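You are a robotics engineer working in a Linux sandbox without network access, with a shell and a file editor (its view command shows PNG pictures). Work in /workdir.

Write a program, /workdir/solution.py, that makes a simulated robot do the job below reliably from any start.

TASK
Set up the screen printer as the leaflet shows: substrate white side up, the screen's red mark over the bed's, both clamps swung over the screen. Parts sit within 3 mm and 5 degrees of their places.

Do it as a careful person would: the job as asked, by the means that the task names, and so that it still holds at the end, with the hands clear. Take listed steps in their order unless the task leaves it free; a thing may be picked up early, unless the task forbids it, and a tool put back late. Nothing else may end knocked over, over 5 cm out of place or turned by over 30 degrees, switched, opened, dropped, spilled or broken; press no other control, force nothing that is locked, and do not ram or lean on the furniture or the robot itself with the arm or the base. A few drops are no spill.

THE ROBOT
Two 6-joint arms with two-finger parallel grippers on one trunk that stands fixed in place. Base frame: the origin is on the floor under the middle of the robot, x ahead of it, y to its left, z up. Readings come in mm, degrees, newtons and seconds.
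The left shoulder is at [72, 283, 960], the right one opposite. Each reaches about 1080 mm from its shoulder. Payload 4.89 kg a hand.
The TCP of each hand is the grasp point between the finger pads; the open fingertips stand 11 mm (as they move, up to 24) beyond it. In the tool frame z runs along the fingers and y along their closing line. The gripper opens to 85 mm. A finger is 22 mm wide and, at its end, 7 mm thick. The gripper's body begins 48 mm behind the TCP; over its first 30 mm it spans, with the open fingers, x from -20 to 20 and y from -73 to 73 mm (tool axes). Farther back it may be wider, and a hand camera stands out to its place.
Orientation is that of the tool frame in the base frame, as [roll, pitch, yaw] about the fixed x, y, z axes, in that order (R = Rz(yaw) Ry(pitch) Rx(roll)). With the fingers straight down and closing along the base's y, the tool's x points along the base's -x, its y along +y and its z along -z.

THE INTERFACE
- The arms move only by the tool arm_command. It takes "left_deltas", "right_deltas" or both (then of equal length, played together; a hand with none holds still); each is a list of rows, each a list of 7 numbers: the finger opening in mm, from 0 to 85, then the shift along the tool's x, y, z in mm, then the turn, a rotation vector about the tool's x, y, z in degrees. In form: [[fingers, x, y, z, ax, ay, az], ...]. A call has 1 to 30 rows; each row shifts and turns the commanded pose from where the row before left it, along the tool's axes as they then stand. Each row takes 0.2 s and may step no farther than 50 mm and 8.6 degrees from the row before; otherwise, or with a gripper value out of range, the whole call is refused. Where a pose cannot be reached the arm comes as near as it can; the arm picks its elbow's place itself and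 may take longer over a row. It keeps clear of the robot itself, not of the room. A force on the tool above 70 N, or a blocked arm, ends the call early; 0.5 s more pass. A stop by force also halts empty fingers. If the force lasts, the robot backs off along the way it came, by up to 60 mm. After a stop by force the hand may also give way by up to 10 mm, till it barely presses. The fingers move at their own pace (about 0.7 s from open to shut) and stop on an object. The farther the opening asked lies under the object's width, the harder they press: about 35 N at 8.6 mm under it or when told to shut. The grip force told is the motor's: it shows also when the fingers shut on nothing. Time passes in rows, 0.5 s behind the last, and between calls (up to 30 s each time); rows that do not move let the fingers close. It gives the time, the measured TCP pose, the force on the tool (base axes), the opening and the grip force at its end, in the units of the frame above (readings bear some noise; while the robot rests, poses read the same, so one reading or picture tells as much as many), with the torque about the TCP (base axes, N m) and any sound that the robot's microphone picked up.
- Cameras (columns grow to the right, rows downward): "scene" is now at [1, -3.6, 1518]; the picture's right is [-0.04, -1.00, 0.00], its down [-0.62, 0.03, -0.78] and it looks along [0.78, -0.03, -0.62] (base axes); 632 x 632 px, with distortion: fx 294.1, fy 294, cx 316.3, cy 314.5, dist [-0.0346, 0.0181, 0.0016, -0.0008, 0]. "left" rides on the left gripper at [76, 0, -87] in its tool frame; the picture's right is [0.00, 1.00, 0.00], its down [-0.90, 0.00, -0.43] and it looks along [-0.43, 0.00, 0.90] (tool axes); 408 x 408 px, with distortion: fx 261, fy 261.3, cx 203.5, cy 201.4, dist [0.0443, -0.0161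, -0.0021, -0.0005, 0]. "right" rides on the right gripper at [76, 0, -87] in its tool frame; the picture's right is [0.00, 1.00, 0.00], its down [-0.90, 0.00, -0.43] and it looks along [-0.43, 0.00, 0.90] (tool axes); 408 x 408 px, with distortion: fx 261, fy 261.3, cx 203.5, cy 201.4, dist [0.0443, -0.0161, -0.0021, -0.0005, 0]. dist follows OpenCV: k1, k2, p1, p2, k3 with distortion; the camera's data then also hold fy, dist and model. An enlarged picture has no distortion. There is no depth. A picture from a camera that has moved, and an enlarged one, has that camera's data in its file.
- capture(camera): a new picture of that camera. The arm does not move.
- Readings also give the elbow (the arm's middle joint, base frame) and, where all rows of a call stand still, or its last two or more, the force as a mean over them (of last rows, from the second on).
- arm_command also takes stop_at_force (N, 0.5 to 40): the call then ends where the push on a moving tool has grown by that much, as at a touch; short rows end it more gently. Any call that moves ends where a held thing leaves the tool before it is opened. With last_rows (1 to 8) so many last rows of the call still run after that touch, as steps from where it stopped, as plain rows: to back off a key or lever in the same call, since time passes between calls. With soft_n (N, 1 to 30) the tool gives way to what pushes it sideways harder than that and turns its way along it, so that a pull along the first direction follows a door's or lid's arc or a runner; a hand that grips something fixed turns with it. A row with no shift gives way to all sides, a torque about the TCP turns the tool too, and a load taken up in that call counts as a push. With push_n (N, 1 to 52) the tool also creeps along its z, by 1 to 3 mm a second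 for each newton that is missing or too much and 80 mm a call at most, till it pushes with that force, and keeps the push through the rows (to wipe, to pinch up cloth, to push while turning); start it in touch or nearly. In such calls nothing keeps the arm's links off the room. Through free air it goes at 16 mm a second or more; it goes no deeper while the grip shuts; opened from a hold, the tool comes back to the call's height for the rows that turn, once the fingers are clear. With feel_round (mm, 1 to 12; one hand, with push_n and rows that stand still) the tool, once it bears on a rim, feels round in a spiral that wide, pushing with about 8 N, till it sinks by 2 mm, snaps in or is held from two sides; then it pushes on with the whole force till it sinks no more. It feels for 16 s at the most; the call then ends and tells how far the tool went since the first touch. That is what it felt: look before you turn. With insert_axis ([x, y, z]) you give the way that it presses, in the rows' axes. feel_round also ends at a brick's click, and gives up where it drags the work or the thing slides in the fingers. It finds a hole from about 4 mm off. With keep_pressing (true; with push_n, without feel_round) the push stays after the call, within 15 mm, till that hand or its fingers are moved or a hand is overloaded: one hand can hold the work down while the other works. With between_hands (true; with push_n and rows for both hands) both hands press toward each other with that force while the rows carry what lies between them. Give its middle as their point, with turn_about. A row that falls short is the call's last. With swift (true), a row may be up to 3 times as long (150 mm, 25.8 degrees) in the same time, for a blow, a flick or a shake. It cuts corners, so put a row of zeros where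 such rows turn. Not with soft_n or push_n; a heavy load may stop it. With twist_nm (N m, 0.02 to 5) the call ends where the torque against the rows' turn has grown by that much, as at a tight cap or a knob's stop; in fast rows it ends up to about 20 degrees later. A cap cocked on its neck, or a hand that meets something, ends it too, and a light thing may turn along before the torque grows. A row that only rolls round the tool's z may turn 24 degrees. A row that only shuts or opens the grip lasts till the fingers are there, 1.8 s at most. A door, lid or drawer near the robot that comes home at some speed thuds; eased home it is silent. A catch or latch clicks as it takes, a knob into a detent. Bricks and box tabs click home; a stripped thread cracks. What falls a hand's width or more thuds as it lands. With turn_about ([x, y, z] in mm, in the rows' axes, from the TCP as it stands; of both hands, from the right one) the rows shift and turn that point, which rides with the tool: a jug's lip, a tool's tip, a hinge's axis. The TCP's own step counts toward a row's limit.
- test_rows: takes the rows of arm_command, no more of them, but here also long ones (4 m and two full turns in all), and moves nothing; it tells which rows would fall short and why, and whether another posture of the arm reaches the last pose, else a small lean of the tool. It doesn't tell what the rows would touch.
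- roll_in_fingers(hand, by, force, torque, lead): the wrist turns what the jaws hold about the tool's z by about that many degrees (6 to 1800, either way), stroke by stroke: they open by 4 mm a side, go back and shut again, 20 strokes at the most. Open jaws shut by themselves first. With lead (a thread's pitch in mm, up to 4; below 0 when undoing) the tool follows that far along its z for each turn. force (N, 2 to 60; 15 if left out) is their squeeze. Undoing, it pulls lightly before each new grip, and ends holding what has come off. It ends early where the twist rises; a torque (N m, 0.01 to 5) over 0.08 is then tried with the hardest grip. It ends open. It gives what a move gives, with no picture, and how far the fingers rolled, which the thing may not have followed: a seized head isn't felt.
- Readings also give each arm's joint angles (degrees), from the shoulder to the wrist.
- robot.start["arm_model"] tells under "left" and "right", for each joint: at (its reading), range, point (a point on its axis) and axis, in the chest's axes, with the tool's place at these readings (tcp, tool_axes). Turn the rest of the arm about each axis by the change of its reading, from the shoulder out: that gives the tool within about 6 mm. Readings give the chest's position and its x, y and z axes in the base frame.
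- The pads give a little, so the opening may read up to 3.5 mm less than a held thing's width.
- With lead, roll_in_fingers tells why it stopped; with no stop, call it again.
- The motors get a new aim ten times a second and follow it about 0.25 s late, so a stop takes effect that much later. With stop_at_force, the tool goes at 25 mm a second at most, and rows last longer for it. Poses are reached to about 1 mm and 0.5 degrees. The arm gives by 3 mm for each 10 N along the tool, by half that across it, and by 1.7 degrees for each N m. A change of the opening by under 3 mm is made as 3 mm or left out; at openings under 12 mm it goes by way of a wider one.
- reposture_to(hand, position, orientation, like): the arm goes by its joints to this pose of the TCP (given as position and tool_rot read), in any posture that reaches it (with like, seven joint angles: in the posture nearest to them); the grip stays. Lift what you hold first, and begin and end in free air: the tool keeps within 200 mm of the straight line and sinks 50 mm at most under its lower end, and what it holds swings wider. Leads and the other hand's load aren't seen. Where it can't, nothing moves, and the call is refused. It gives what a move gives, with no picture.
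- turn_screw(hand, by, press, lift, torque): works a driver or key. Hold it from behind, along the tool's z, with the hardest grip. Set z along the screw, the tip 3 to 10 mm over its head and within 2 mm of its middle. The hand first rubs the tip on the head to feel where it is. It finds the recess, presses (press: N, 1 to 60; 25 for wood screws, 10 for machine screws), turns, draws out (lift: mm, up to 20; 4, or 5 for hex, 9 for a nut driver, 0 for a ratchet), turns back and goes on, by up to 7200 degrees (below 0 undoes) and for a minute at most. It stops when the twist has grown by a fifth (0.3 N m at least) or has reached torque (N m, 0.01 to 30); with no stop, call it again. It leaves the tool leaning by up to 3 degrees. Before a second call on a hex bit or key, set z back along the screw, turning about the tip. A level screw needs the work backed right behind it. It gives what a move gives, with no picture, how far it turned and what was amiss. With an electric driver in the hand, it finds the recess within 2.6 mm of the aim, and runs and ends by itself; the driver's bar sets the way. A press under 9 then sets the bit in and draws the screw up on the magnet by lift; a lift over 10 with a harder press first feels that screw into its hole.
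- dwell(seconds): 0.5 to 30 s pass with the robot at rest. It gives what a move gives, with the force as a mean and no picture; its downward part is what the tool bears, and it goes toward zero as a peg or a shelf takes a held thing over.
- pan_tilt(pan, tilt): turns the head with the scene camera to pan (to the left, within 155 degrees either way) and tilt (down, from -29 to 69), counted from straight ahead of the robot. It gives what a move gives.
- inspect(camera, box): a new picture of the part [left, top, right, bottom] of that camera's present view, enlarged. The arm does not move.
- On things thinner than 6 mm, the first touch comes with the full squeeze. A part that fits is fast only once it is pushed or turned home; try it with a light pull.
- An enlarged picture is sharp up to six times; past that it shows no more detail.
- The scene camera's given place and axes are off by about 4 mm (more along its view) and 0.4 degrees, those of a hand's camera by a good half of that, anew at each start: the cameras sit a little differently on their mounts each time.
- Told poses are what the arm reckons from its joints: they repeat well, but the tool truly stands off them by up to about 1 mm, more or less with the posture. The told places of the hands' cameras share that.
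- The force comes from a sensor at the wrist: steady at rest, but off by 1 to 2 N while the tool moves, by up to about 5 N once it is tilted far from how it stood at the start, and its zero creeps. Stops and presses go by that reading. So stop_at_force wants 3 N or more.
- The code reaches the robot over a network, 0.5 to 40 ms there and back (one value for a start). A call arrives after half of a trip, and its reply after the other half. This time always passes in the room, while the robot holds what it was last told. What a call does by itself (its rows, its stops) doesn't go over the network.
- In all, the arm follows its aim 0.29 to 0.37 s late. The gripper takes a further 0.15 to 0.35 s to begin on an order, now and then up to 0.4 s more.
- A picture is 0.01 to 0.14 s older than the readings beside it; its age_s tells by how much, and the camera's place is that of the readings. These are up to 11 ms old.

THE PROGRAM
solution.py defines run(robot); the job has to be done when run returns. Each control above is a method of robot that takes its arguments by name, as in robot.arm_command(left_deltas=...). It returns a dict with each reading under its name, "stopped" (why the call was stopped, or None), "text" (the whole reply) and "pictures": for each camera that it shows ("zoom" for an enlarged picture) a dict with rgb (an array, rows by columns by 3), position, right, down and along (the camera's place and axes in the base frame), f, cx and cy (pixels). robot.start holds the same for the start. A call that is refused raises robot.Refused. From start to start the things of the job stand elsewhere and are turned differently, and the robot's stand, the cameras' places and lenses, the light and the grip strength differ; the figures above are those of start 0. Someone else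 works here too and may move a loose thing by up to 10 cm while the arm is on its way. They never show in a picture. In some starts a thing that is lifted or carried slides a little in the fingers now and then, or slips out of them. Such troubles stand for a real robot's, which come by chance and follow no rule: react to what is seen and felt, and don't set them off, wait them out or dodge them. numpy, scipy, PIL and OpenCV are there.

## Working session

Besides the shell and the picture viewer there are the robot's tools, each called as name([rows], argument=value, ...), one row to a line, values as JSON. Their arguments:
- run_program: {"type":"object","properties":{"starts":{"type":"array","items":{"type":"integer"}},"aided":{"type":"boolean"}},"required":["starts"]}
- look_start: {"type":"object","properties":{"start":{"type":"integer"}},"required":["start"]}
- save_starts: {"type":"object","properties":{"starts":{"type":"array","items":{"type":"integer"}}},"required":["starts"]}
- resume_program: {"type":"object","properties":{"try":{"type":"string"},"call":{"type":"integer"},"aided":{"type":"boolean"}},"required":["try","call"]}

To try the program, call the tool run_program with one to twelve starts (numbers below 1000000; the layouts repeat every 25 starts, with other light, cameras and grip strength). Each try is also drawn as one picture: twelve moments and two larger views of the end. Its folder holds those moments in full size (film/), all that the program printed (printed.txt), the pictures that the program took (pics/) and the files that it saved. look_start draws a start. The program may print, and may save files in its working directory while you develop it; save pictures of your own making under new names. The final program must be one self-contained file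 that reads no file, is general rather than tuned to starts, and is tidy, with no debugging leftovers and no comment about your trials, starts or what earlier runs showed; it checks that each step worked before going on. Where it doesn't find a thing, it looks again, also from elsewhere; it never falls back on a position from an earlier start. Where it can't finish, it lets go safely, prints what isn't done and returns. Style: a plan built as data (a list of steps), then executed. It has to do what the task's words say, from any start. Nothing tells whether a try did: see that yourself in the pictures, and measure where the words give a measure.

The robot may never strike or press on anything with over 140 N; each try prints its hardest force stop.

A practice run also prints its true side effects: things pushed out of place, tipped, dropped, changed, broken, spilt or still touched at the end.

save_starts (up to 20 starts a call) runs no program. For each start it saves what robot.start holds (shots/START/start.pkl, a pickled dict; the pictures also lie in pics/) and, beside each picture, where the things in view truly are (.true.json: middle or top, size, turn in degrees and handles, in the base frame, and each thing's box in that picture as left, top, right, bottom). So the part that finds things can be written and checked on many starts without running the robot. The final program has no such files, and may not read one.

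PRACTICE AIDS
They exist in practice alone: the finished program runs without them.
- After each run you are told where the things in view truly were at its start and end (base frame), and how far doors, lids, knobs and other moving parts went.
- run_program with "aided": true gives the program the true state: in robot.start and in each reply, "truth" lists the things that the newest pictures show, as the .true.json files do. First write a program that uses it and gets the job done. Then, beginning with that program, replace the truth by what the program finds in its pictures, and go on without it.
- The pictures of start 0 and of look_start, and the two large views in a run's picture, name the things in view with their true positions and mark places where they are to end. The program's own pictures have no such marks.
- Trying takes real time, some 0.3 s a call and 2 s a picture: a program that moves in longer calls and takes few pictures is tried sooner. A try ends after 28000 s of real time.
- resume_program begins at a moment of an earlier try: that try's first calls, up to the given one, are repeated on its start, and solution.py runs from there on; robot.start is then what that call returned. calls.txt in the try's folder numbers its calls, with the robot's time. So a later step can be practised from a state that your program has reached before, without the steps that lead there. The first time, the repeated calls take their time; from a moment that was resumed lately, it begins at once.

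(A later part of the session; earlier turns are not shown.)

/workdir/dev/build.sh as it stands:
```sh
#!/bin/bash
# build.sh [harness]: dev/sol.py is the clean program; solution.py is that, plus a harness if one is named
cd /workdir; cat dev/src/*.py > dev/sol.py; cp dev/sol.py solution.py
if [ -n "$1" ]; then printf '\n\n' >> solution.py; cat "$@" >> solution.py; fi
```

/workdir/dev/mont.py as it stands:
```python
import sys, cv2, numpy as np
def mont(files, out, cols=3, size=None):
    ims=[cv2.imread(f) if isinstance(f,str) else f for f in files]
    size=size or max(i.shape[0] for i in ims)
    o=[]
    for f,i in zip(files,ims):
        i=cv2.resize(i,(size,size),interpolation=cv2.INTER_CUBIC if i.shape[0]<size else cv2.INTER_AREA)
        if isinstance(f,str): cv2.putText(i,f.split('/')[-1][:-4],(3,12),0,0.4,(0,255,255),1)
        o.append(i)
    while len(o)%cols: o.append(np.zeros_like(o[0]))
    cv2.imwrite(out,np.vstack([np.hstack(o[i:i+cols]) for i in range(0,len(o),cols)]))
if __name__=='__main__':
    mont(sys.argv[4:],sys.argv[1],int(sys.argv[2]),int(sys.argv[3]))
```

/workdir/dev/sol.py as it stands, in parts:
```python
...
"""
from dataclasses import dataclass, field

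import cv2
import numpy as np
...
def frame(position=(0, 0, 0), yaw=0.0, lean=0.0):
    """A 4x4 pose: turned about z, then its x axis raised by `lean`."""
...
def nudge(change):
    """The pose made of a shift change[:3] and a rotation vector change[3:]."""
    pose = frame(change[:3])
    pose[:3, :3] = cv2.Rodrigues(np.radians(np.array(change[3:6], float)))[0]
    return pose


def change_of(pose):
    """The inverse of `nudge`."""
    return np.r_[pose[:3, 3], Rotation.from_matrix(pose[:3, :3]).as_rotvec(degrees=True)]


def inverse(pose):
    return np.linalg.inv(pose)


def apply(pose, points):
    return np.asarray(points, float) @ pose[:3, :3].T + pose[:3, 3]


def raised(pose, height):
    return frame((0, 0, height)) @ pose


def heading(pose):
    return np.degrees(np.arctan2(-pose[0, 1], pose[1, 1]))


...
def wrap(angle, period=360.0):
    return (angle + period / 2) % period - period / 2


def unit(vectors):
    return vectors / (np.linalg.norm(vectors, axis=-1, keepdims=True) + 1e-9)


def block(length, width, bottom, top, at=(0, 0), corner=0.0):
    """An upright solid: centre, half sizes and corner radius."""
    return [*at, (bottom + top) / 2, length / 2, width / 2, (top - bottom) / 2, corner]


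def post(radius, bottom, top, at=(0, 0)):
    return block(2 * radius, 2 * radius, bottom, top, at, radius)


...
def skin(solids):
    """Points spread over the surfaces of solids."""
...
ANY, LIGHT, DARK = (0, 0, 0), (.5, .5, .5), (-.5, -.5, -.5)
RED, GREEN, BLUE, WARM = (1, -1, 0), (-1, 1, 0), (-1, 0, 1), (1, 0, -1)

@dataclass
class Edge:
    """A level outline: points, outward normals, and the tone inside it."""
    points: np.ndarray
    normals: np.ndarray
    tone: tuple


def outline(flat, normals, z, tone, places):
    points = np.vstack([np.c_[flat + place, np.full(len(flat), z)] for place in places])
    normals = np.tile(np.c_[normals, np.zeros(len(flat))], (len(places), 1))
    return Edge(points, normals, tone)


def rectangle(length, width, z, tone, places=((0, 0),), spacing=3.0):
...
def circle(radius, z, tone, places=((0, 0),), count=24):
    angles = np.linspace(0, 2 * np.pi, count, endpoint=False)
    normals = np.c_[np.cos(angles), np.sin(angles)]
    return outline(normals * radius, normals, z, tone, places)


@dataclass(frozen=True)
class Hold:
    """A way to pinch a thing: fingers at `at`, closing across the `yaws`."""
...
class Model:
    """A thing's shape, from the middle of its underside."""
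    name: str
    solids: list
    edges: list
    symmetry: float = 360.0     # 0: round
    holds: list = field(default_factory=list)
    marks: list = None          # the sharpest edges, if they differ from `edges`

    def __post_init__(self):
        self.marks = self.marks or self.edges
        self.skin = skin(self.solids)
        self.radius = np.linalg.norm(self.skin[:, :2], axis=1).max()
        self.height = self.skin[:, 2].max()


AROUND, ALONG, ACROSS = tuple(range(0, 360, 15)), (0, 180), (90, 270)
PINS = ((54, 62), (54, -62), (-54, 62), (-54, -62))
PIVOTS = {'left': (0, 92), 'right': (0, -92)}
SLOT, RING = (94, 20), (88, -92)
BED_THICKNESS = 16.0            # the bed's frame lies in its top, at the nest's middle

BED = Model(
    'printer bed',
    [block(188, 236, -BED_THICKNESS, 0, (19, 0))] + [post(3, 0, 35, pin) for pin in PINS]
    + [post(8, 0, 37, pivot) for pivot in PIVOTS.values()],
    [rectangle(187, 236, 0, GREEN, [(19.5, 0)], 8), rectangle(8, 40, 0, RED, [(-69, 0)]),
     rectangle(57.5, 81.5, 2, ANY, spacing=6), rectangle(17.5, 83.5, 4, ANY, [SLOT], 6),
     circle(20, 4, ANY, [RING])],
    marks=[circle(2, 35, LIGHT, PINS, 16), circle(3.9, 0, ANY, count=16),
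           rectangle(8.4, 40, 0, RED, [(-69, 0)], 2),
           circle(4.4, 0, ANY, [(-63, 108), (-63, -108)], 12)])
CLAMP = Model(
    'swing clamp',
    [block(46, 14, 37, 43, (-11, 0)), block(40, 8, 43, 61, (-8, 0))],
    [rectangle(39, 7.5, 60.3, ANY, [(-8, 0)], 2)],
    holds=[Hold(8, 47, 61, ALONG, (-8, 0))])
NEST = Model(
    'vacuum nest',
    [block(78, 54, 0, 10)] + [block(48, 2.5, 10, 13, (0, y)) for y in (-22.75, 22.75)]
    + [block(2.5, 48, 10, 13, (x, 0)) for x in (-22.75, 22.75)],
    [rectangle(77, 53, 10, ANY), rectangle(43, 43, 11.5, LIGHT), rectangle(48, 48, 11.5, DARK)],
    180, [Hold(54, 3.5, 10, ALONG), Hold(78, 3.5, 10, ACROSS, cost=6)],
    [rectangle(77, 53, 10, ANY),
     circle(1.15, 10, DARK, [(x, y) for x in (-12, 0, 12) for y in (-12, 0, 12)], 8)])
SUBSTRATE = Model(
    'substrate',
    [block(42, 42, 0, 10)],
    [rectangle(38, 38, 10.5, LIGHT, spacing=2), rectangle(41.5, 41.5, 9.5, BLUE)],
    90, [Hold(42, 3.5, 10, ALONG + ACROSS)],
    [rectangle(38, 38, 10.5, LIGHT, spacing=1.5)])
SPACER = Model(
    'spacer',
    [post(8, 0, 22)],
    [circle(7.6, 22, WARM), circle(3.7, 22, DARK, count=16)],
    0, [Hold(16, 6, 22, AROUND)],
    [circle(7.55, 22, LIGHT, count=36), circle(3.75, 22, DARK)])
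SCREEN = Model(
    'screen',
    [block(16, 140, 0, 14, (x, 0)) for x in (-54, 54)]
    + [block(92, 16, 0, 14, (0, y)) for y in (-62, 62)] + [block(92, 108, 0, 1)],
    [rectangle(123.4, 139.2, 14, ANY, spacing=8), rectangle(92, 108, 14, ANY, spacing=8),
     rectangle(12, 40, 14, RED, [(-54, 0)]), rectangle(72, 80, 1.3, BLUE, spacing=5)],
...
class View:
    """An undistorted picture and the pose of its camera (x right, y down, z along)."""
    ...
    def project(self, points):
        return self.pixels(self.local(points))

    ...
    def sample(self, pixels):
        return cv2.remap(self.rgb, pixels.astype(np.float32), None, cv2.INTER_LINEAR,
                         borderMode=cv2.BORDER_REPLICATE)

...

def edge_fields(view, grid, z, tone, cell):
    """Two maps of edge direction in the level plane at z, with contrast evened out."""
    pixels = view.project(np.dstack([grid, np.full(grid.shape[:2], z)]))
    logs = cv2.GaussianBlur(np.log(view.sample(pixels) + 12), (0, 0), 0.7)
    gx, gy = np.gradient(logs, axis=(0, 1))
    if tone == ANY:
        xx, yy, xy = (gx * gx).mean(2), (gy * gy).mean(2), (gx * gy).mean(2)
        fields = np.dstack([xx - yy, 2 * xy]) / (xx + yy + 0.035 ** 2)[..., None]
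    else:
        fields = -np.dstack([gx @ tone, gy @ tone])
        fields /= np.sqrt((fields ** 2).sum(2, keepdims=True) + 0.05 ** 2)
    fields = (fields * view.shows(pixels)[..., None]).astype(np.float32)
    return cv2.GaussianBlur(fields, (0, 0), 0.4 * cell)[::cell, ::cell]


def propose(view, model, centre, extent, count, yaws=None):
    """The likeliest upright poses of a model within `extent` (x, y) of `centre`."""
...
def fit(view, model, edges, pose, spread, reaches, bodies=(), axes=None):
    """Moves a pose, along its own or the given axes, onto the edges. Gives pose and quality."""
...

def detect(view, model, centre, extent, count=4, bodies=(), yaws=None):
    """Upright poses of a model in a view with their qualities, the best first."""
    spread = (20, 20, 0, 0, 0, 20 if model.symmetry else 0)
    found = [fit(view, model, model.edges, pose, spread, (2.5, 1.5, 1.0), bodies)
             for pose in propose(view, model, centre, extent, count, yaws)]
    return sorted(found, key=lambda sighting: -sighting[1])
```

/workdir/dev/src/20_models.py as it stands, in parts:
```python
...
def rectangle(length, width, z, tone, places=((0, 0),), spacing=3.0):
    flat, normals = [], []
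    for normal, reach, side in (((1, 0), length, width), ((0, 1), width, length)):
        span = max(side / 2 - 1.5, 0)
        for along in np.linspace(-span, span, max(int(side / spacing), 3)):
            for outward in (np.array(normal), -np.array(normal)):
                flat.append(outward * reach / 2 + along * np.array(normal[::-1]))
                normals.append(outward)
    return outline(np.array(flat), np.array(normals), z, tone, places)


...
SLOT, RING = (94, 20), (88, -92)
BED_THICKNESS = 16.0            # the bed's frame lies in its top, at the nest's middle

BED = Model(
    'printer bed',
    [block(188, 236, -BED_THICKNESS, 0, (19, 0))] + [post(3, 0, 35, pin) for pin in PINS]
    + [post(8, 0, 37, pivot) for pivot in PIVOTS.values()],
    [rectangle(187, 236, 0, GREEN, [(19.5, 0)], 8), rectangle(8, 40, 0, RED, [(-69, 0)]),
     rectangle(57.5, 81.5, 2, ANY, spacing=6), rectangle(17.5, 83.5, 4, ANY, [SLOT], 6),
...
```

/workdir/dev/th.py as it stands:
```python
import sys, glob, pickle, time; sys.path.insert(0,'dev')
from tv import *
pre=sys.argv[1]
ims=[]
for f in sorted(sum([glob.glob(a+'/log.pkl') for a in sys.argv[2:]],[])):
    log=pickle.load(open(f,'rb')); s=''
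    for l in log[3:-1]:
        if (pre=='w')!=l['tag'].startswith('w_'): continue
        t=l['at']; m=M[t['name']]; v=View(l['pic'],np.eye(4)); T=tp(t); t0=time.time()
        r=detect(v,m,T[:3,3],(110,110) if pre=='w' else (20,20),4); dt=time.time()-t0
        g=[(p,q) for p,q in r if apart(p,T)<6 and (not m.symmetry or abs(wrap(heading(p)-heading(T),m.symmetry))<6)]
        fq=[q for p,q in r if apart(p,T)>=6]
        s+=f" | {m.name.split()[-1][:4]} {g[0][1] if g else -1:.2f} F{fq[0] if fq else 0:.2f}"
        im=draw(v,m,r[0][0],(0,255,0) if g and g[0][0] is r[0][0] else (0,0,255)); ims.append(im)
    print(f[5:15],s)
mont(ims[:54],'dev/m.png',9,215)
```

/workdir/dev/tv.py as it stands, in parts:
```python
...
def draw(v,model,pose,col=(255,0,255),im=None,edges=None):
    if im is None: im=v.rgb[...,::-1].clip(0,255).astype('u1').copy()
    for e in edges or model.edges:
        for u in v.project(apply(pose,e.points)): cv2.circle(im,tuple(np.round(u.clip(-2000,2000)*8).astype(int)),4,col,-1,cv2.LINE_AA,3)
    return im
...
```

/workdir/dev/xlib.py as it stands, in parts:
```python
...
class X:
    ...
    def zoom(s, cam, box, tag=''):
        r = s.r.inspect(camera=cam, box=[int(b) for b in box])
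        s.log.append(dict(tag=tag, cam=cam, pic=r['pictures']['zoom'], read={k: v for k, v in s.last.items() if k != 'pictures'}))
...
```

```bash
cd /workdir && python - <<'E'
import re
p='dev/src/10_geometry.py'; s=open(p).read()
s=s.replace("from dataclasses import dataclass, field\n","from dataclasses import dataclass, field\nfrom functools import lru_cache\n")
open(p,'w').write(s)
p='dev/src/20_models.py'; s=open(p).read()
s=s.replace('''@dataclass(frozen=True)
class Hold:''','''@dataclass
class Paint:
    """Points inside a coloured part, and how strong its tone is at the least."""
    points: np.ndarray
    tone: tuple
    least: float


@dataclass(frozen=True)
class Hold:''')
s=s.replace('''    marks: list = None          # the sharpest edges, if they differ from `edges`
''','''    marks: list = None          # the sharpest edges, if they differ from `edges`
    paint: Paint = None
''')
s=s[:s.index("BED = Model(")]+'''BED = Model(
    'printer bed',
    [block(188, 236, -BED_THICKNESS, 0, (19, 0)), block(20, 86, 0, 6, SLOT), post(21, 0, 6, RING)]
    + [post(3, 0, 35, pin) for pin in PINS] + [post(8, 0, 37, pivot) for pivot in PIVOTS.values()],
    [rectangle(187, 236, 0, GREEN, [(19.5, 0)], 8), rectangle(8, 40, 0, RED, [(-69, 0)]),
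     rectangle(57.5, 81.5, 2, ANY, spacing=6), rectangle(17.5, 83.5, 6, ANY, [SLOT], 6),
     circle(20, 6, ANY, [RING])],
    marks=[circle(2, 35, LIGHT, PINS, 16), circle(3.9, 0, ANY, count=16),
           rectangle(8.4, 40, 0, RED, [(-69, 0)], 2),
           circle(4.4, 0, ANY, [(-63, 108), (-63, -108)], 12)])
LEAFLET = Model(
    'leaflet',
    [block(200, 450, 15 * step, 15 * step + 15, (98 + 5.4 * step, 0)) for step in range(18)],
    [outline(np.c_[np.zeros(70), np.linspace(-208, 208, 70)], np.tile((-1, 0), (70, 1)), 0,
             (0, .5, 1), [(-1, 0)])])
CLAMP = Model(
    'swing clamp',
    [block(46, 14, 37, 43, (-11, 0)), block(40, 8, 43, 61, (-8, 0))],
    [rectangle(39, 7.5, 60.3, ANY, [(-8, 0)], 2)],
    holds=[Hold(8, 47, 61, ALONG, (-8, 0))])
NEST = Model(
    'vacuum nest',
    [block(78, 54, 0, 10)] + [block(48, 2.5, 10, 13, (0, y)) for y in (-22.75, 22.75)]
    + [block(2.5, 48, 10, 13, (x, 0)) for x in (-22.75, 22.75)],
    [rectangle(77, 53, 10, ANY), rectangle(43, 43, 11.5, LIGHT), rectangle(48, 48, 11.5, DARK)],
    180, [Hold(54, 4, 10, ALONG), Hold(78, 4, 10, ACROSS, cost=6)],
    [rectangle(77, 53, 10, ANY),
     circle(1.15, 10, DARK, [(x, y) for x in (-12, 0, 12) for y in (-12, 0, 12)], 8)])
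SUBSTRATE = Model(
    'substrate',
    [block(42, 42, 0, 10)],
    [rectangle(38, 38, 10.5, LIGHT, spacing=2), rectangle(41.5, 41.5, 9.5, ANY)],
    90, [Hold(42, 4, 10, ALONG + ACROSS)],
    [rectangle(38, 38, 10.5, LIGHT, spacing=1.5)])
SPACER = Model(
    'spacer',
    [post(8, 0, 22)],
    [circle(7.55, 22, LIGHT, count=36), circle(3.75, 22, DARK)],
    0, [Hold(16, 8, 22, AROUND)],
    paint=Paint(np.vstack([circle(5.7, z, ANY, count=12).points for z in (5, 12, 19)]), WARM, 0.6))
SCREEN = Model(
    'screen',
    [block(16, 140, 0, 14, (x, 0)) for x in (-54, 54)]
    + [block(92, 16, 0, 14, (0, y)) for y in (-62, 62)] + [block(92, 108, 0, 1)],
    [rectangle(123.4, 139.2, 14, ANY, spacing=8), rectangle(92, 108, 14, ANY, spacing=8),
     rectangle(12, 40, 14, RED, [(-54, 0)]), rectangle(72, 80, 1.3, BLUE, spacing=5)],
    360, [Hold(16, 4, 14, ACROSS, (x, 0)) for x in (-54, 54)]
    + [Hold(16, 4, 14, ALONG, (0, y), 3) for y in (-62, 62)],
    [rectangle(123.4, 139.2, 14, ANY, spacing=6), rectangle(92, 108, 14, ANY, spacing=6),
     rectangle(12, 40, 14, RED, [(-54, 0)]), rectangle(72, 80, 1.3, BLUE),
     circle(3.75, 14, DARK, PINS, 16)])
SQUEEGEE = Model(
    'squeegee',
    [block(80, 14, 0, 20), block(72, 6, 20, 32)],
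    [rectangle(72, 6, 32, ANY, spacing=2), rectangle(79, 13.5, 20, ANY, spacing=2)],
    180, [Hold(14, 8, 20, ALONG), Hold(80, 8, 20, ACROSS, cost=10)],
    paint=Paint(np.array([(x, 0, z) for x in range(-33, 34, 6) for z in (22, 26, 30)]), RED, 0.27))
POT = Model(
    'paste pot',
    [post(18, 0, 27), post(19, 27, 37)],
    [circle(18.5, 36.7, ANY, count=48)],
    0, [Hold(38, 20, 37, AROUND)],
    paint=Paint(np.vstack([circle(14, z, ANY, count=12).points for z in (28, 33)]), BLUE, 0.35))


'''
open(p,'w').write(s)
E
cat > dev/src/40_arm.py <<'E'
# ---------------------------------------------------------------- the arms

# A hand's frame lies at the TCP, with z up along the gripper and x away from its camera.
TOOL_AXES = np.diag([-1.0, 1.0, -1.0, 1.0])
HAND_CAMERA = frame((-76, 0, 87), -90) @ nudge((0, 0, 0, -154.5, 0, 0))
HAND_SOLIDS = [block(44, 150, 46, 100), post(42, 95, 242), post(62, 180, 300),
               block(42, 42, 78, 120, (-84, 0)), block(30, 44, 90, 142, (48, 0))]
UPPER_ARM, FOREARM, WRIST_LINK, WRIST_OFFSET, WRIST_TO_TCP = 425, 392, 100, 134, 242
WIDE_OPEN, ROWS_PER_CALL = 85.0, 30


class Trouble(Exception):
    """Something did not go as planned."""


def tip_length(opening):
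    return np.interp(opening, (16, 28, 42, 55, 70, 85), (24.4, 23.8, 22.2, 20, 16.4, 11))


def fingers(opening):
    tip = -tip_length(opening)
    return [block(length, width, tip + bottom, tip + top, (0, side * (opening / 2 + middle)))
            for length, width, bottom, top, middle in
            ((22, 7, 0, 10, 3.5), (22, 13, 10, 38, 6.5), (40, 32, 38, 62, 14))
            for side in (-1, 1)]


@lru_cache(maxsize=None)
def gripper_skin(opening):
    return skin(fingers(opening) + HAND_SOLIDS)


class Arm:
    """One arm with its gripper and camera. All poses are those of the hand's frame."""

    def __init__(self, robot, side):
        self.robot, self.side, self.sign = robot, side, 1 if side == 'left' else -1
        self.reading = robot.start
        self.base = self.reading['chest position'] + np.dot(
            self.reading['arm_model'][side]['point'][0], self.reading['chest axes'])
        self.rest = frame(self.base + (340, 100 * self.sign, 120))
        self.opening = WIDE_OPEN    # as last asked for
        self.correction = frame()   # from the camera's told pose to its true one
        self.bed = None             # the bed, as this arm's own readings place it

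    def read(self, name):
        return self.reading[f'{self.side}_{name}']

    @property
    def pose(self):
        tool = frame(self.read('position'))
        tool[:3, :3] = Rotation.from_euler('xyz', self.read('tool_rot'), degrees=True).as_matrix()
        return tool @ TOOL_AXES

    def posture(self, pose):
        """The elbow's bend (0 if out of reach), the wrist's roll and the arm's bearing."""
        wrist = apply(pose, (0, 0, WRIST_TO_TCP)) - self.base
        bearing = np.arctan2(wrist[1], wrist[0]) + self.sign * np.arcsin(
            min(1.0, WRIST_OFFSET / np.hypot(*wrist[:2])))
        out = np.array([np.cos(bearing), np.sin(bearing), 0])
        link = unit(pose[2, 2] * out - [0, 0, pose[:3, 2] @ out])
        joint = wrist - WRIST_LINK * link
        cosine = ((joint @ out) ** 2 + joint[2] ** 2 - UPPER_ARM ** 2 - FOREARM ** 2) / (
            2 * UPPER_ARM * FOREARM)
        roll = np.arctan2(-link @ pose[:3, 1], link @ pose[:3, 0])
        return np.degrees([np.arccos(np.clip(cosine, -1, 1)), roll, bearing])

    def strain(self, pose):
        """How awkward a pose is for the arm; infinite if it cannot well be reached."""
        bend, roll, _ = self.posture(pose)
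        if not 22 < bend < 150 or abs(roll) > 167:
            return np.inf
        return max(0, 45 - bend) * 0.4 + abs(roll) * 0.01

    def path(self, start, goal, step=30.0, turn=7.0):
        """Poses on the straight way to goal, rolling the way that the wrist allows."""
        ends = []
        for pose in (start, goal):
            middle = self.posture(pose)[1:].sum()
            yaw = middle + wrap(heading(pose) - middle)
            ends.append(np.r_[pose[:3, 3], change_of(frame(yaw=-yaw) @ pose)[3:], yaw])
        change = ends[1] - ends[0]
        count = max(np.linalg.norm(change[:3]) / step,
                    (np.linalg.norm(change[3:6]) + abs(change[6])) / turn)
        return [frame(x[:3], x[6]) @ nudge((0, 0, 0, *x[3:6]))
                for x in np.linspace(*ends, int(count) + 2)[1:]]

    def play(self, rows, **options):
        """Plays rows of shift and turn; tells whether they ended at an awaited touch."""
        rows = [[float(value) for value in (self.opening, *row)] for row in rows]
        for first in range(0, len(rows), ROWS_PER_CALL):
            self.reading = self.robot.arm_command(
                **{f'{self.side}_deltas': rows[first:first + ROWS_PER_CALL]}, **options)
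            stopped = self.reading['stopped']
            if stopped and 'stop_at_force' in options and 'as was asked' in stopped:
                return True
            if stopped:
                raise Trouble(stopped)
        return False

    def follow(self, poses, **options):
        tools = [pose @ TOOL_AXES for pose in (self.pose, *poses, poses[-1])]
        return self.play([change_of(inverse(a) @ b) for a, b in zip(tools, tools[1:])], **options)

    def move(self, goal, step=30.0, **options):
        return self.follow(self.path(self.pose, goal, step), **options)

    def feel(self, goal, force=5.0):
        """Moves slowly to goal; tells whether it touched something first."""
        return self.move(goal, 1.5, stop_at_force=force)

    def settle(self, goal):
        """Comes down onto goal in short steps, each taking up what the last one missed."""
        for height in (7, 4.5, 3, 2, 1, 0.5, 0):
            if self.move(raised(goal, height), 3.0, stop_at_force=8.0):
                return

    def set_fingers(self, opening):
        self.opening = float(np.clip(opening, 0, WIDE_OPEN))
        self.play([np.zeros(6)] * 2)

    def look(self, point, radius):
        """An enlarged picture from the hand's camera of what lies round a point."""
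        lens = self.robot.start['pictures'][self.side]
        view = zoom(self.robot, self.side, lens, self.pose @ HAND_CAMERA, point, radius,
                    self.correction)
        view.gripper = [(self.pose, fingers(round(self.read('opening'))))]
        return view


E
python - <<'E'
p='/workdir/dev/src/30_vision.py'; s=open(p).read()
s=s.replace('''def edge_fields(''','''def zoom(robot, camera, lens, pose, point, radius, correction):
    """Takes an enlarged picture of a ball round a point, with a camera that stands at pose."""
    local, size = apply(inverse(pose), point), len(lens['rgb'])
    half = np.clip(lens['f'] * radius * np.linalg.norm(local) / local[2] ** 2, size / 12, size / 2)
    middle = (local[:2] / local[2] * lens['f'] + (lens['cx'], lens['cy'])).clip(half, size - half)
    box = [int(edge) for edge in (*(middle - half), *(middle + half))]
    return View(robot.inspect(camera=camera, box=box)['pictures']['zoom'], correction)


def edge_fields(''')
s=s[:s.index("def detect(")]+'''def painted(view, model, pose):
    """Whether the picture shows the model's colour where the pose puts it."""
    if model.paint is None:
        return True
    colours = view.sample(view.project(apply(pose, model.paint.points))[None])[0]
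    return np.percentile(np.log(colours + 12) @ model.paint.tone, 75) > model.paint.least


def refit(view, model, pose, bodies=(), loose=0.0):
    """Fits a thing that stands upright near pose; its height may be `loose` mm off."""
    spread = (20, 20, loose, loose / 3, loose / 3, 20 if model.symmetry else 0)
    pose, quality = fit(view, model, model.edges, pose, spread, (3.0, 1.5, 1.0), bodies)
    return pose, quality * painted(view, model, pose)


def detect(view, model, centre, extent, count=4, bodies=(), yaws=None, loose=0.0):
    """Upright poses of a model in a view with their qualities, the best first."""
    found = [refit(view, model, pose, bodies, loose)
             for pose in propose(view, model, centre, extent, count, yaws)]
    return sorted(found, key=lambda sighting: -sighting[1])


'''
open(p,'w').write(s)
E
dev/build.sh; python - <<'E'
import sys; sys.path.insert(0,'/workdir/dev')
from sol import *
print((TOOL_AXES@HAND_CAMERA).round(4))
import pickle
class R: start=pickle.load(open('/workdir/shots/0/start.pkl','rb'))
for s in ('left','right'):
    a=Arm(R,s); print(a.base,a.posture(a.pose),a.read('joint angles')); print((a.pose@HAND_CAMERA).round(3)); p=R.start['pictures'][s]; print({k:v for k,v in p.items() if k!='rgb'})
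log=pickle.load(open('/workdir/runs/006_start0/log.pkl','rb'))
for l in log[3:-1:2]:
    a=Arm(R,l['cam']); a.reading=l['read']; print(a.posture(a.pose).round(1),a.read('joint angles'),len(gripper_skin(30)))
E
cd /workdir; python dev/tv.py 'runs/006_*'; python dev/th.py z 'runs/006_*'
```

```text
[[ -0.       0.9026  -0.4305  76.    ]
 [ -1.      -0.       0.       0.    ]
 [  0.       0.4305   0.9026 -87.    ]
 [  0.       0.       0.       1.    ]]
[ 60.168 420.076 959.9  ] [84.51088113 -5.17196039  5.17196039] [-5.2, 19.3, 0.0, 84.6, 103.9, 90.0, -5.2]
[[-0.0000e+00 -9.0300e-01  4.3100e-01  6.1470e+02]
 [-1.0000e+00  0.0000e+00 -0.0000e+00  3.4260e+02]
 [ 0.0000e+00 -4.3100e-01 -9.0300e-01  1.1127e+03]
 [ 0.0000e+00  0.0000e+00  0.0000e+00  1.0000e+00]]
{'position': array([ 614.6,  342.3, 1111.2]), 'right': array([-3.e-04,  1.e+00, -7.e-04]), 'down': array([9.026e-01, 5.000e-04, 4.305e-01]), 'along': array([ 4.305e-01, -4.000e-04, -9.026e-01]), 'f': 261.0, 'cx': 203.5, 'cy': 201.4, 'fy': 261.3, 'dist': array([ 0.0443, -0.0161, -0.0021, -0.0005,  0.    ]), 'model': 'radial', 'age_s': 0.024}
[  59.832 -419.924  959.9  ] [103.05715259  -7.48101551   7.48101551] [7.5, -1.1, 0.0, 103.1, 102.0, 90.0, 7.5]
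[[-0.0000e+00 -9.0300e-01  4.3100e-01  4.3750e+02]
 [-1.0000e+00  0.0000e+00  0.0000e+00 -2.2520e+02]
 [-0.0000e+00 -4.3100e-01 -9.0300e-01  1.1488e+03]
 [ 0.0000e+00  0.0000e+00  0.0000e+00  1.0000e+00]]
{'position': array([ 436.6, -224.2, 1149.2]), 'right': array([ 2.e-04,  1.e+00, -5.e-04]), 'down': array([9.028e-01, 1.000e-04, 4.301e-01]), 'along': array([ 4.301e-01, -5.000e-04, -9.028e-01]), 'f': 261.0, 'cx': 203.5, 'cy': 201.4, 'fy': 261.3, 'dist': array([ 0.0443, -0.0161, -0.0021, -0.0005,  0.    ]), 'model': 'radial', 'age_s': 0.021}
[90.1  3.4 -3.4] [-3.3, 32.5, 0.0, 90.2, 122.6, 90.0, -3.3] 1634
[  81.5 -138.4    8.5] [8.5, 37.6, 0.0, 81.5, 118.9, 90.2, 138.4] 1634
[43.2 -7.8 -0.2] [0.2, 64.4, 0.0, 43.1, 136.7, 85.8, -7.8] 1634
[ 73.3 -91.1  21.1] [21.1, 41.9, 0.0, 73.5, 115.5, 89.8, 91.1] 1634
[ 81.2  17.4 -17.2] [17.2, 37.7, 0.0, 81.1, 118.7, 90.1, 17.4] 1634
[ 95.4 -57.  -12.9] [12.9, 29.4, 0.0, 95.5, 125.0, 89.7, -57.0] 1634
[ 50.  138.5  -8.5] [8.5, 54.7, 0.0, 50.0, 104.7, 90.1, 138.5] 1634
[ 85. -21.  21.] [21.0, 35.4, 0.0, 85.1, 120.6, 89.8, 21.0] 1634
[ 97.7 -74.4   4.2] [4.2, 27.9, 0.0, 97.7, 125.7, 89.9, 74.5] 1634
runs/006_start0/log.pkl bed [(array([8. , 0.9, 0. ]), np.float64(0.5), np.float64(0.52)), (array([61.8,  3.2,  0. ]), np.float64(0.3), np.float64(0.22))] 0.8
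    | nest  F0.40 1.9s | subs  F0.50 1.1s | spac 0.7 1.0 0.98 0.92 F0.00 0.2s | scre 0.92 F0.47 1.3s | sque  F0.00 1.0s | pot  F0.50 0.1s
    | nest 0.67 F0.49 1.8s | subs 0.8 F0.44 1.1s | spac  F0.00 0.2s | scre  F0.22 1.4s | sque  F0.00 1.1s | pot 1.0 F0.58 0.1s
runs/006_start1/log.pkl bed [(array([6.3, 7.8, 0. ]), np.float64(0.3), np.float64(0.54)), (array([-51.2,   7.4,   0. ]), np.float64(0.4), np.float64(0.19))] 0.7
    | nest  F0.37 1.8s | subs  F0.49 1.2s | spac 0.8 1.0 1.0 F0.00 0.3s | scre 0.96 F0.45 2.2s | sque  F0.00 2.1s | pot  F0.29 0.2s
    | nest 0.68 F0.50 2.5s | subs 0.98 F0.48 1.2s | spac 1.0 F0.37 0.2s | scre  F0.26 1.5s | sque 0.95 F0.00 1.1s | pot 1.0 F0.00 0.1s
runs/006_start2/log.pkl bed [(array([ 6.6, -3.1,  0. ]), np.float64(0.2), np.float64(0.57)), (array([66.6, -3.1,  0. ]), np.float64(-0.1), np.float64(0.22))] 0.8
    | nest  F0.28 1.9s | subs  F0.40 1.2s | spac 0.78 0.77 0.92 F0.00 0.2s | scre 0.9 F0.42 1.5s | sque 0.96 F0.85 1.1s | pot  F0.60 0.1s
    | nest 0.79 F0.51 2.2s | subs 0.8 F0.50 1.3s | spac 0.65 F0.00 0.2s | scre  F0.19 1.7s | sque  F0.87 1.3s | pot 1.0 F0.58 0.1s
runs/006_start3/log.pkl bed [(array([1.3, 4.6, 0. ]), np.float64(0.1), np.float64(0.53)), (array([-59.8,   3.1,   0. ]), np.float64(-0.1), np.float64(0.25))] 0.8
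    | nest  F0.38 2.2s | subs  F0.51 1.5s | spac 0.93 1.0 0.73 0.87 F0.00 0.2s | scre 0.97 F0.50 1.9s | sque  F0.00 1.3s | pot  F0.52 0.1s
    | nest 0.6 F0.42 2.6s | subs 1.0 F0.41 1.5s | spac  F0.45 0.2s | scre  F0.24 1.8s | sque 0.98 F0.00 1.3s | pot 1.0 F0.00 0.1s
runs/006_start4/log.pkl bed [(array([-0.7,  0.1,  0. ]), np.float64(0.0), np.float64(0.56)), (array([ -2.6, 223.3,   0. ]), np.float64(4.7), np.float64(0.19))] 0.8
    | nest  F0.43 2.4s | subs  F0.51 1.4s | spac 0.9 0.98 0.83 0.97 F0.00 0.2s | scre 0.94 F0.56 1.6s | sque  F0.00 1.2s | pot  F0.35 0.1s
    | nest 0.79 F0.49 2.3s | subs 0.88 F0.46 1.4s | spac  F0.00 0.2s | scre  F0.31 1.7s | sque 0.81 F0.00 1.2s | pot 1.0 F0.62 0.1s
runs/006_start5/log.pkl bed [(array([4.6, 4.6, 0. ]), np.float64(-0.3), np.float64(0.53)), (array([-53.4,   4.3,   0. ]), np.float64(0.3), np.float64(0.23))] 0.9
    | nest  F0.40 2.3s | subs  F0.51 1.4s | spac 0.7 0.97 1.0 F0.00 0.2s | scre 0.85 F0.39 1.7s | sque  F0.00 1.3s | pot  F0.46 0.1s
    | nest 0.78 F0.65 2.3s | subs 0.77 F0.45 1.4s | spac 1.0 F0.00 0.2s | scre  F0.21 1.8s | sque -1 F0.00 1.3s | pot 1.0 F0.56 0.1s
006_start0  | nest 0.63 F0.42 | subs 0.69 F0.32 | spac 0.78 F0.13 | spac 0.95 F0.13 | spac 0.77 F0.08 | spac 1.00 F0.10 | scre 0.52 F0.24 | sque 0.92 F0.72 | pot 0.96 F0.23
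006_start1  | nest 0.58 F0.40 | subs 1.00 F0.40 | spac 0.98 F0.17 | spac 1.00 F0.12 | spac 0.78 F0.12 | spac 0.83 F0.10 | scre 0.29 F0.31 | sque 0.98 F0.75 | pot 0.88 F0.19
006_start2  | nest 0.55 F0.33 | subs 0.80 F0.33 | spac 0.67 F0.12 | spac 0.72 F0.10 | spac 0.97 F0.00 | spac 0.58 F0.17 | scre 1.00 F0.33 | sque 0.99 F0.74 | pot 0.85 F0.17
006_start3  | nest 0.66 F0.48 | subs 0.91 F0.41 | spac 1.00 F0.12 | spac 0.85 F0.00 | spac 0.78 F0.13 | spac 0.88 F0.00 | scre 0.50 F0.21 | sque 0.76 F0.67 | pot 0.79 F0.27
006_start4  | nest 0.69 F0.42 | subs 0.81 F0.36 | spac 0.92 F0.12 | spac 0.68 F0.13 | spac 1.00 F0.08 | spac 1.00 F0.00 | scre 0.64 F0.25 | sque 0.78 F0.67 | pot 0.94 F0.23
006_start5  | nest 0.59 F0.43 | subs 0.50 F0.22 | spac 0.90 F0.13 | spac 0.75 F0.15 | spac 1.00 F0.10 | spac 0.77 F0.12 | scre 0.50 F0.16 | sque 0.62 F0.53 | pot 0.54 F0.15
```

```bash
cd /workdir && sed -i 's/HAND_CAMERA = .*/HAND_CAMERA = frame((-76, 0, 87), 90) @ nudge((0, 0, 0, 154.5, 0, 0))/' dev/src/40_arm.py && dev/build.sh && cat > dev/crop.py <<'E'
import sys, glob, pickle; sys.path.insert(0,'dev')
from tv import *
ims=[]
for name in sys.argv[1:]:
  for kind in (0,1):
    for f in sorted(glob.glob('runs/006_*/log.pkl')):
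        log=pickle.load(open(f,'rb')); seen=log[-1]['seen']; t=[t for t in seen if t['name']==name][0]
        l=[l for l in log[3:-1] if l['tag']==name][0] if kind else log[1 if t['centre'][1]>log[-1]['B'][1] else 2]
        v=View(l['pic'],np.eye(4)); c=v.project(np.array(t['centre'],float)); h=v.f*55/v.local(np.array(t['centre'],float))[2]
        ims.append(cv2.getRectSubPix(l['pic']['rgb'][...,::-1].copy(),(int(2*h),int(2*h)),tuple(c)))
mont(ims,'dev/m.png',6,320)
E
python dev/crop.py squeegee 'vacuum nest'
```

```text
(no output)
```

View /workdir/dev/m.png

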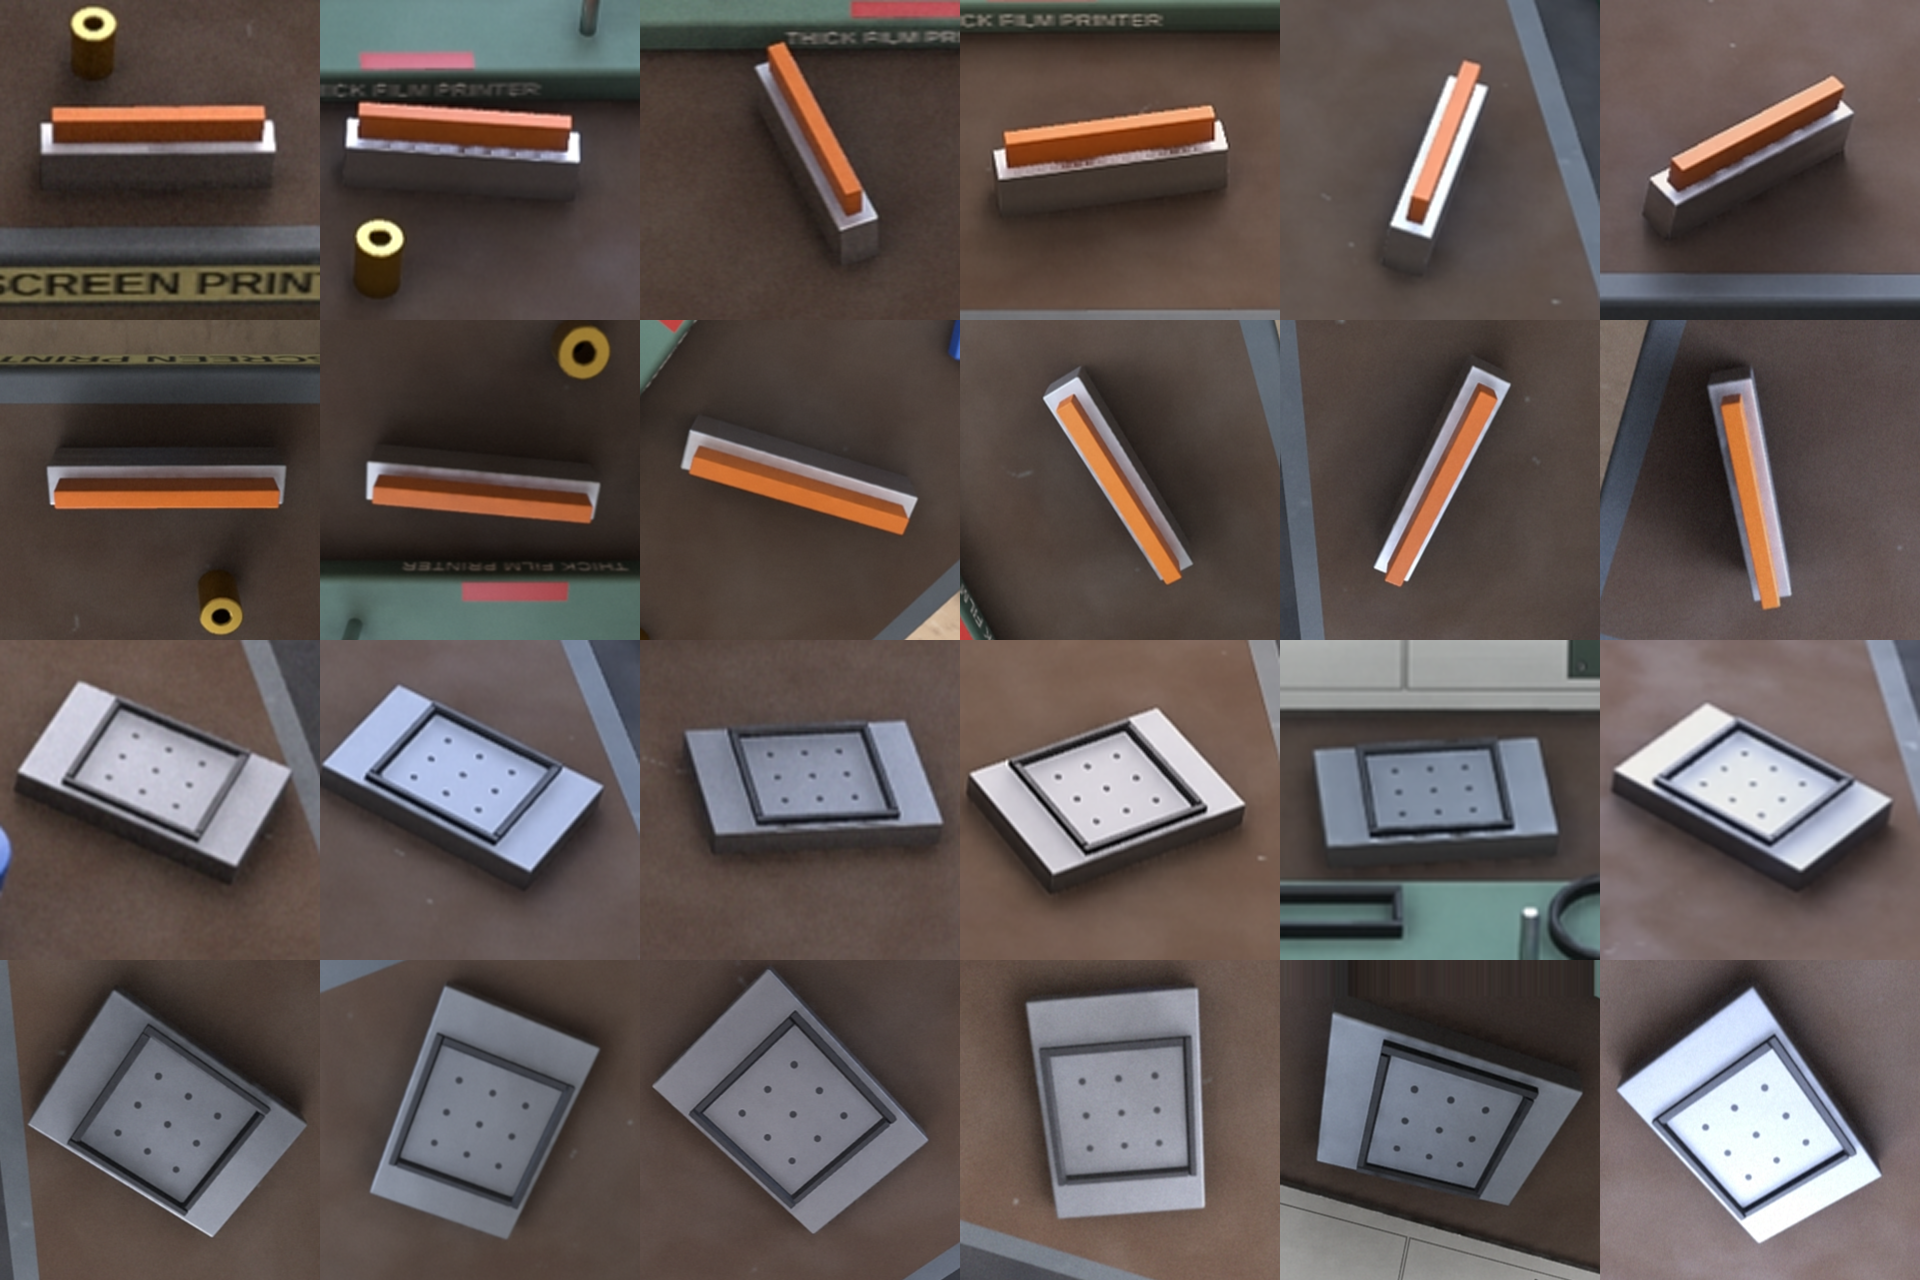

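```bash
cd /workdir && python - <<'E'
p='dev/src/20_models.py'; s=open(p).read()
s=s.replace("[rectangle(77, 53, 10, ANY), rectangle(43, 43, 11.5, LIGHT), rectangle(48, 48, 11.5, DARK)],",
"[rectangle(77, 53, 10, LIGHT), rectangle(43, 43, 10, LIGHT), rectangle(48, 48, 10, DARK),\n     circle(1.15, 10, DARK, NEST_HOLES, 8)],")
s=s.replace("""    [rectangle(77, 53, 10, ANY),
     circle(1.15, 10, DARK, [(x, y) for x in (-12, 0, 12) for y in (-12, 0, 12)], 8)])""","""    [rectangle(77, 53, 10, ANY), circle(1.15, 10, DARK, NEST_HOLES, 8)])""")
s=s.replace("BED_THICKNESS = 16.0 ","NEST_HOLES = [(x, y) for x in (-12, 0, 12) for y in (-12, 0, 12)]\nBED_THICKNESS = 16.0 ")
s=s.replace("[rectangle(72, 6, 32, ANY, spacing=2), rectangle(79, 13.5, 20, ANY, spacing=2)],",
"[rectangle(72, 6, 32, ANY), rectangle(72, 6, 20, WARM), rectangle(79, 13.5, 20, LIGHT)],")
s=s.replace("max(int(side / spacing), 3)","max(int(side / spacing), 7)")
open(p,'w').write(s)
E
dev/build.sh; python dev/tv.py 'runs/006_*' | cut -d'|' -f2,3,6 | grep -v runs; sed -i 's/,4); dt=/,4,loose=3); dt=/' dev/th.py; python dev/th.py z 'runs/006_*'
cat > dev/tl.py <<'E'
import sys, glob, pickle; sys.path.insert(0,'dev')
from tv import *
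ims=[]
for f in sorted(glob.glob('runs/006_*/log.pkl')):
    log=pickle.load(open(f,'rb')); B=log[-1]['B']; t=[t for t in log[-1]['seen'] if 'leaf' in t['name']][0]
    T=frame((*t['centre'][:2],740),t['yaw']+90)@frame((-96.5,0,0))
    v=View(log[0]['pic'],np.eye(4)); t0=time.time()
    off=detect(v,BED,(830,0,756),(200,250),3,yaws=np.arange(-20,21,4.))[0][0][:3,3]-B
    r=detect(v,LEAFLET,B+(230,0,-16),(110,220),4,yaws=np.arange(-24,25,1.))
    print([((inverse(T)@p)[:2,3]-off[:2],round(heading(p)-heading(T),1),round(q,2)) for p,q in r[:3]],time.time()-t0)
    ims.append(draw(v,LEAFLET,r[0][0]))
mont(ims,'dev/m.png',3,600)
E
python dev/tl.py
```

```text
 nest  F0.25 2.5s | subs  F0.50 1.1s | sque  F0.00 1.5s 
 nest 0.81 F0.47 2.5s | subs 0.8 F0.44 1.5s | sque  F0.00 1.5s 
 nest  F0.23 3.1s | subs  F0.49 1.2s | sque  F0.00 1.6s 
 nest 0.84 F0.49 2.5s | subs 0.98 F0.48 1.1s | sque 0.96 F0.00 1.5s 
 nest  F0.31 2.4s | subs  F0.40 1.0s | sque 0.96 F0.78 1.4s 
 nest 0.75 F0.44 2.3s | subs 0.8 F0.50 1.0s | sque  F0.76 1.5s 
 nest  F0.20 2.3s | subs  F0.51 1.0s | sque  F0.25 1.5s 
 nest 1.0 F0.43 2.4s | subs 1.0 F0.41 1.1s | sque 0.98 F0.00 1.5s 
 nest  F0.49 2.5s | subs  F0.51 1.1s | sque  F0.00 1.5s 
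 nest 0.8 F0.53 2.5s | subs 0.88 F0.46 1.1s | sque 0.84 F0.61 1.6s 
 nest  F0.25 2.7s | subs  F0.51 1.1s | sque  F0.00 1.6s 
 nest 0.92 F0.53 2.9s | subs 0.77 F0.45 1.4s | sque 0.96 F0.68 1.9s 
006_start0  | nest 0.99 F0.45 | subs 0.88 F0.37 | spac 0.77 F0.13 | spac 0.95 F0.13 | spac 0.82 F0.08 | spac 1.00 F0.10 | scre 1.00 F0.25 | sque 0.88 F0.57 | pot 0.96 F0.21
006_start1  | nest 0.83 F0.38 | subs 0.98 F0.40 | spac 1.00 F0.17 | spac 1.00 F0.12 | spac 0.78 F0.13 | spac 0.83 F0.12 | scre 1.00 F0.30 | sque 1.00 F0.64 | pot 0.90 F0.15
006_start2  | nest 0.89 F0.41 | subs 0.93 F0.34 | spac 0.63 F0.12 | spac 0.73 F0.10 | spac 0.97 F0.00 | spac 0.70 F0.17 | scre 1.00 F0.32 | sque 1.00 F0.65 | pot 0.92 F0.17
006_start3  | nest 0.88 F0.43 | subs 0.89 F0.38 | spac 1.00 F0.12 | spac 0.92 F0.00 | spac 0.80 F0.13 | spac 0.92 F0.00 | scre 1.00 F0.24 | sque 0.76 F0.61 | pot 0.98 F0.27
006_start4  | nest 0.91 F0.51 | subs 0.82 F0.36 | spac 0.92 F0.08 | spac 0.68 F0.12 | spac 1.00 F0.08 | spac 1.00 F0.00 | scre 1.00 F0.29 | sque 0.84 F0.62 | pot 0.94 F0.23
006_start5  | nest 0.95 F0.45 | subs 0.98 F0.41 | spac 0.90 F0.13 | spac 0.77 F0.15 | spac 1.00 F0.10 | spac 0.72 F0.12 | scre 1.00 F0.23 | sque 0.72 F0.49 | pot 1.00 F0.15
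[(array([8.2, 1.3]), np.float64(0.7), np.float64(1.0)), (array([  9.4, -91.5]), np.float64(0.6), np.float64(0.81)), (array([ 7.1, 98. ]), np.float64(0.8), np.float64(0.77))] 1.5086619853973389
[(array([10. , -3.4]), np.float64(0.8), np.float64(0.91)), (array([ 11.5, -99.5]), np.float64(0.7), np.float64(0.71)), (array([ 8.6, 88.5]), np.float64(0.8), np.float64(0.7))] 1.4292750358581543
[(array([  8.8, -15.2]), np.float64(0.8), np.float64(0.96)), (array([ 7.4, 77.1]), np.float64(0.8), np.float64(0.83)), (array([  10.1, -107.2]), np.float64(0.8), np.float64(0.77))] 1.3730721473693848
[(array([6.9, 1.6]), np.float64(-0.2), np.float64(0.97)), (array([ 7.1, 93.6]), np.float64(-0.1), np.float64(0.76)), (array([  6.6, -94.5]), np.float64(-0.1), np.float64(0.76))] 1.3677935600280762
[(array([8.7, 2.7]), np.float64(-0.3), np.float64(1.0)), (array([  8.2, -89.3]), np.float64(-0.0), np.float64(0.8)), (array([ 9.3, 94.7]), np.float64(-0.5), np.float64(0.79))] 1.431358814239502
[(array([ 8.7, -1.4]), np.float64(-0.1), np.float64(1.0)), (array([ 8.8, 90.6]), np.float64(-0.0), np.float64(0.8)), (array([   8.5, -109.5]), np.float64(-0.1), np.float64(0.77))] 1.4532806873321533
```

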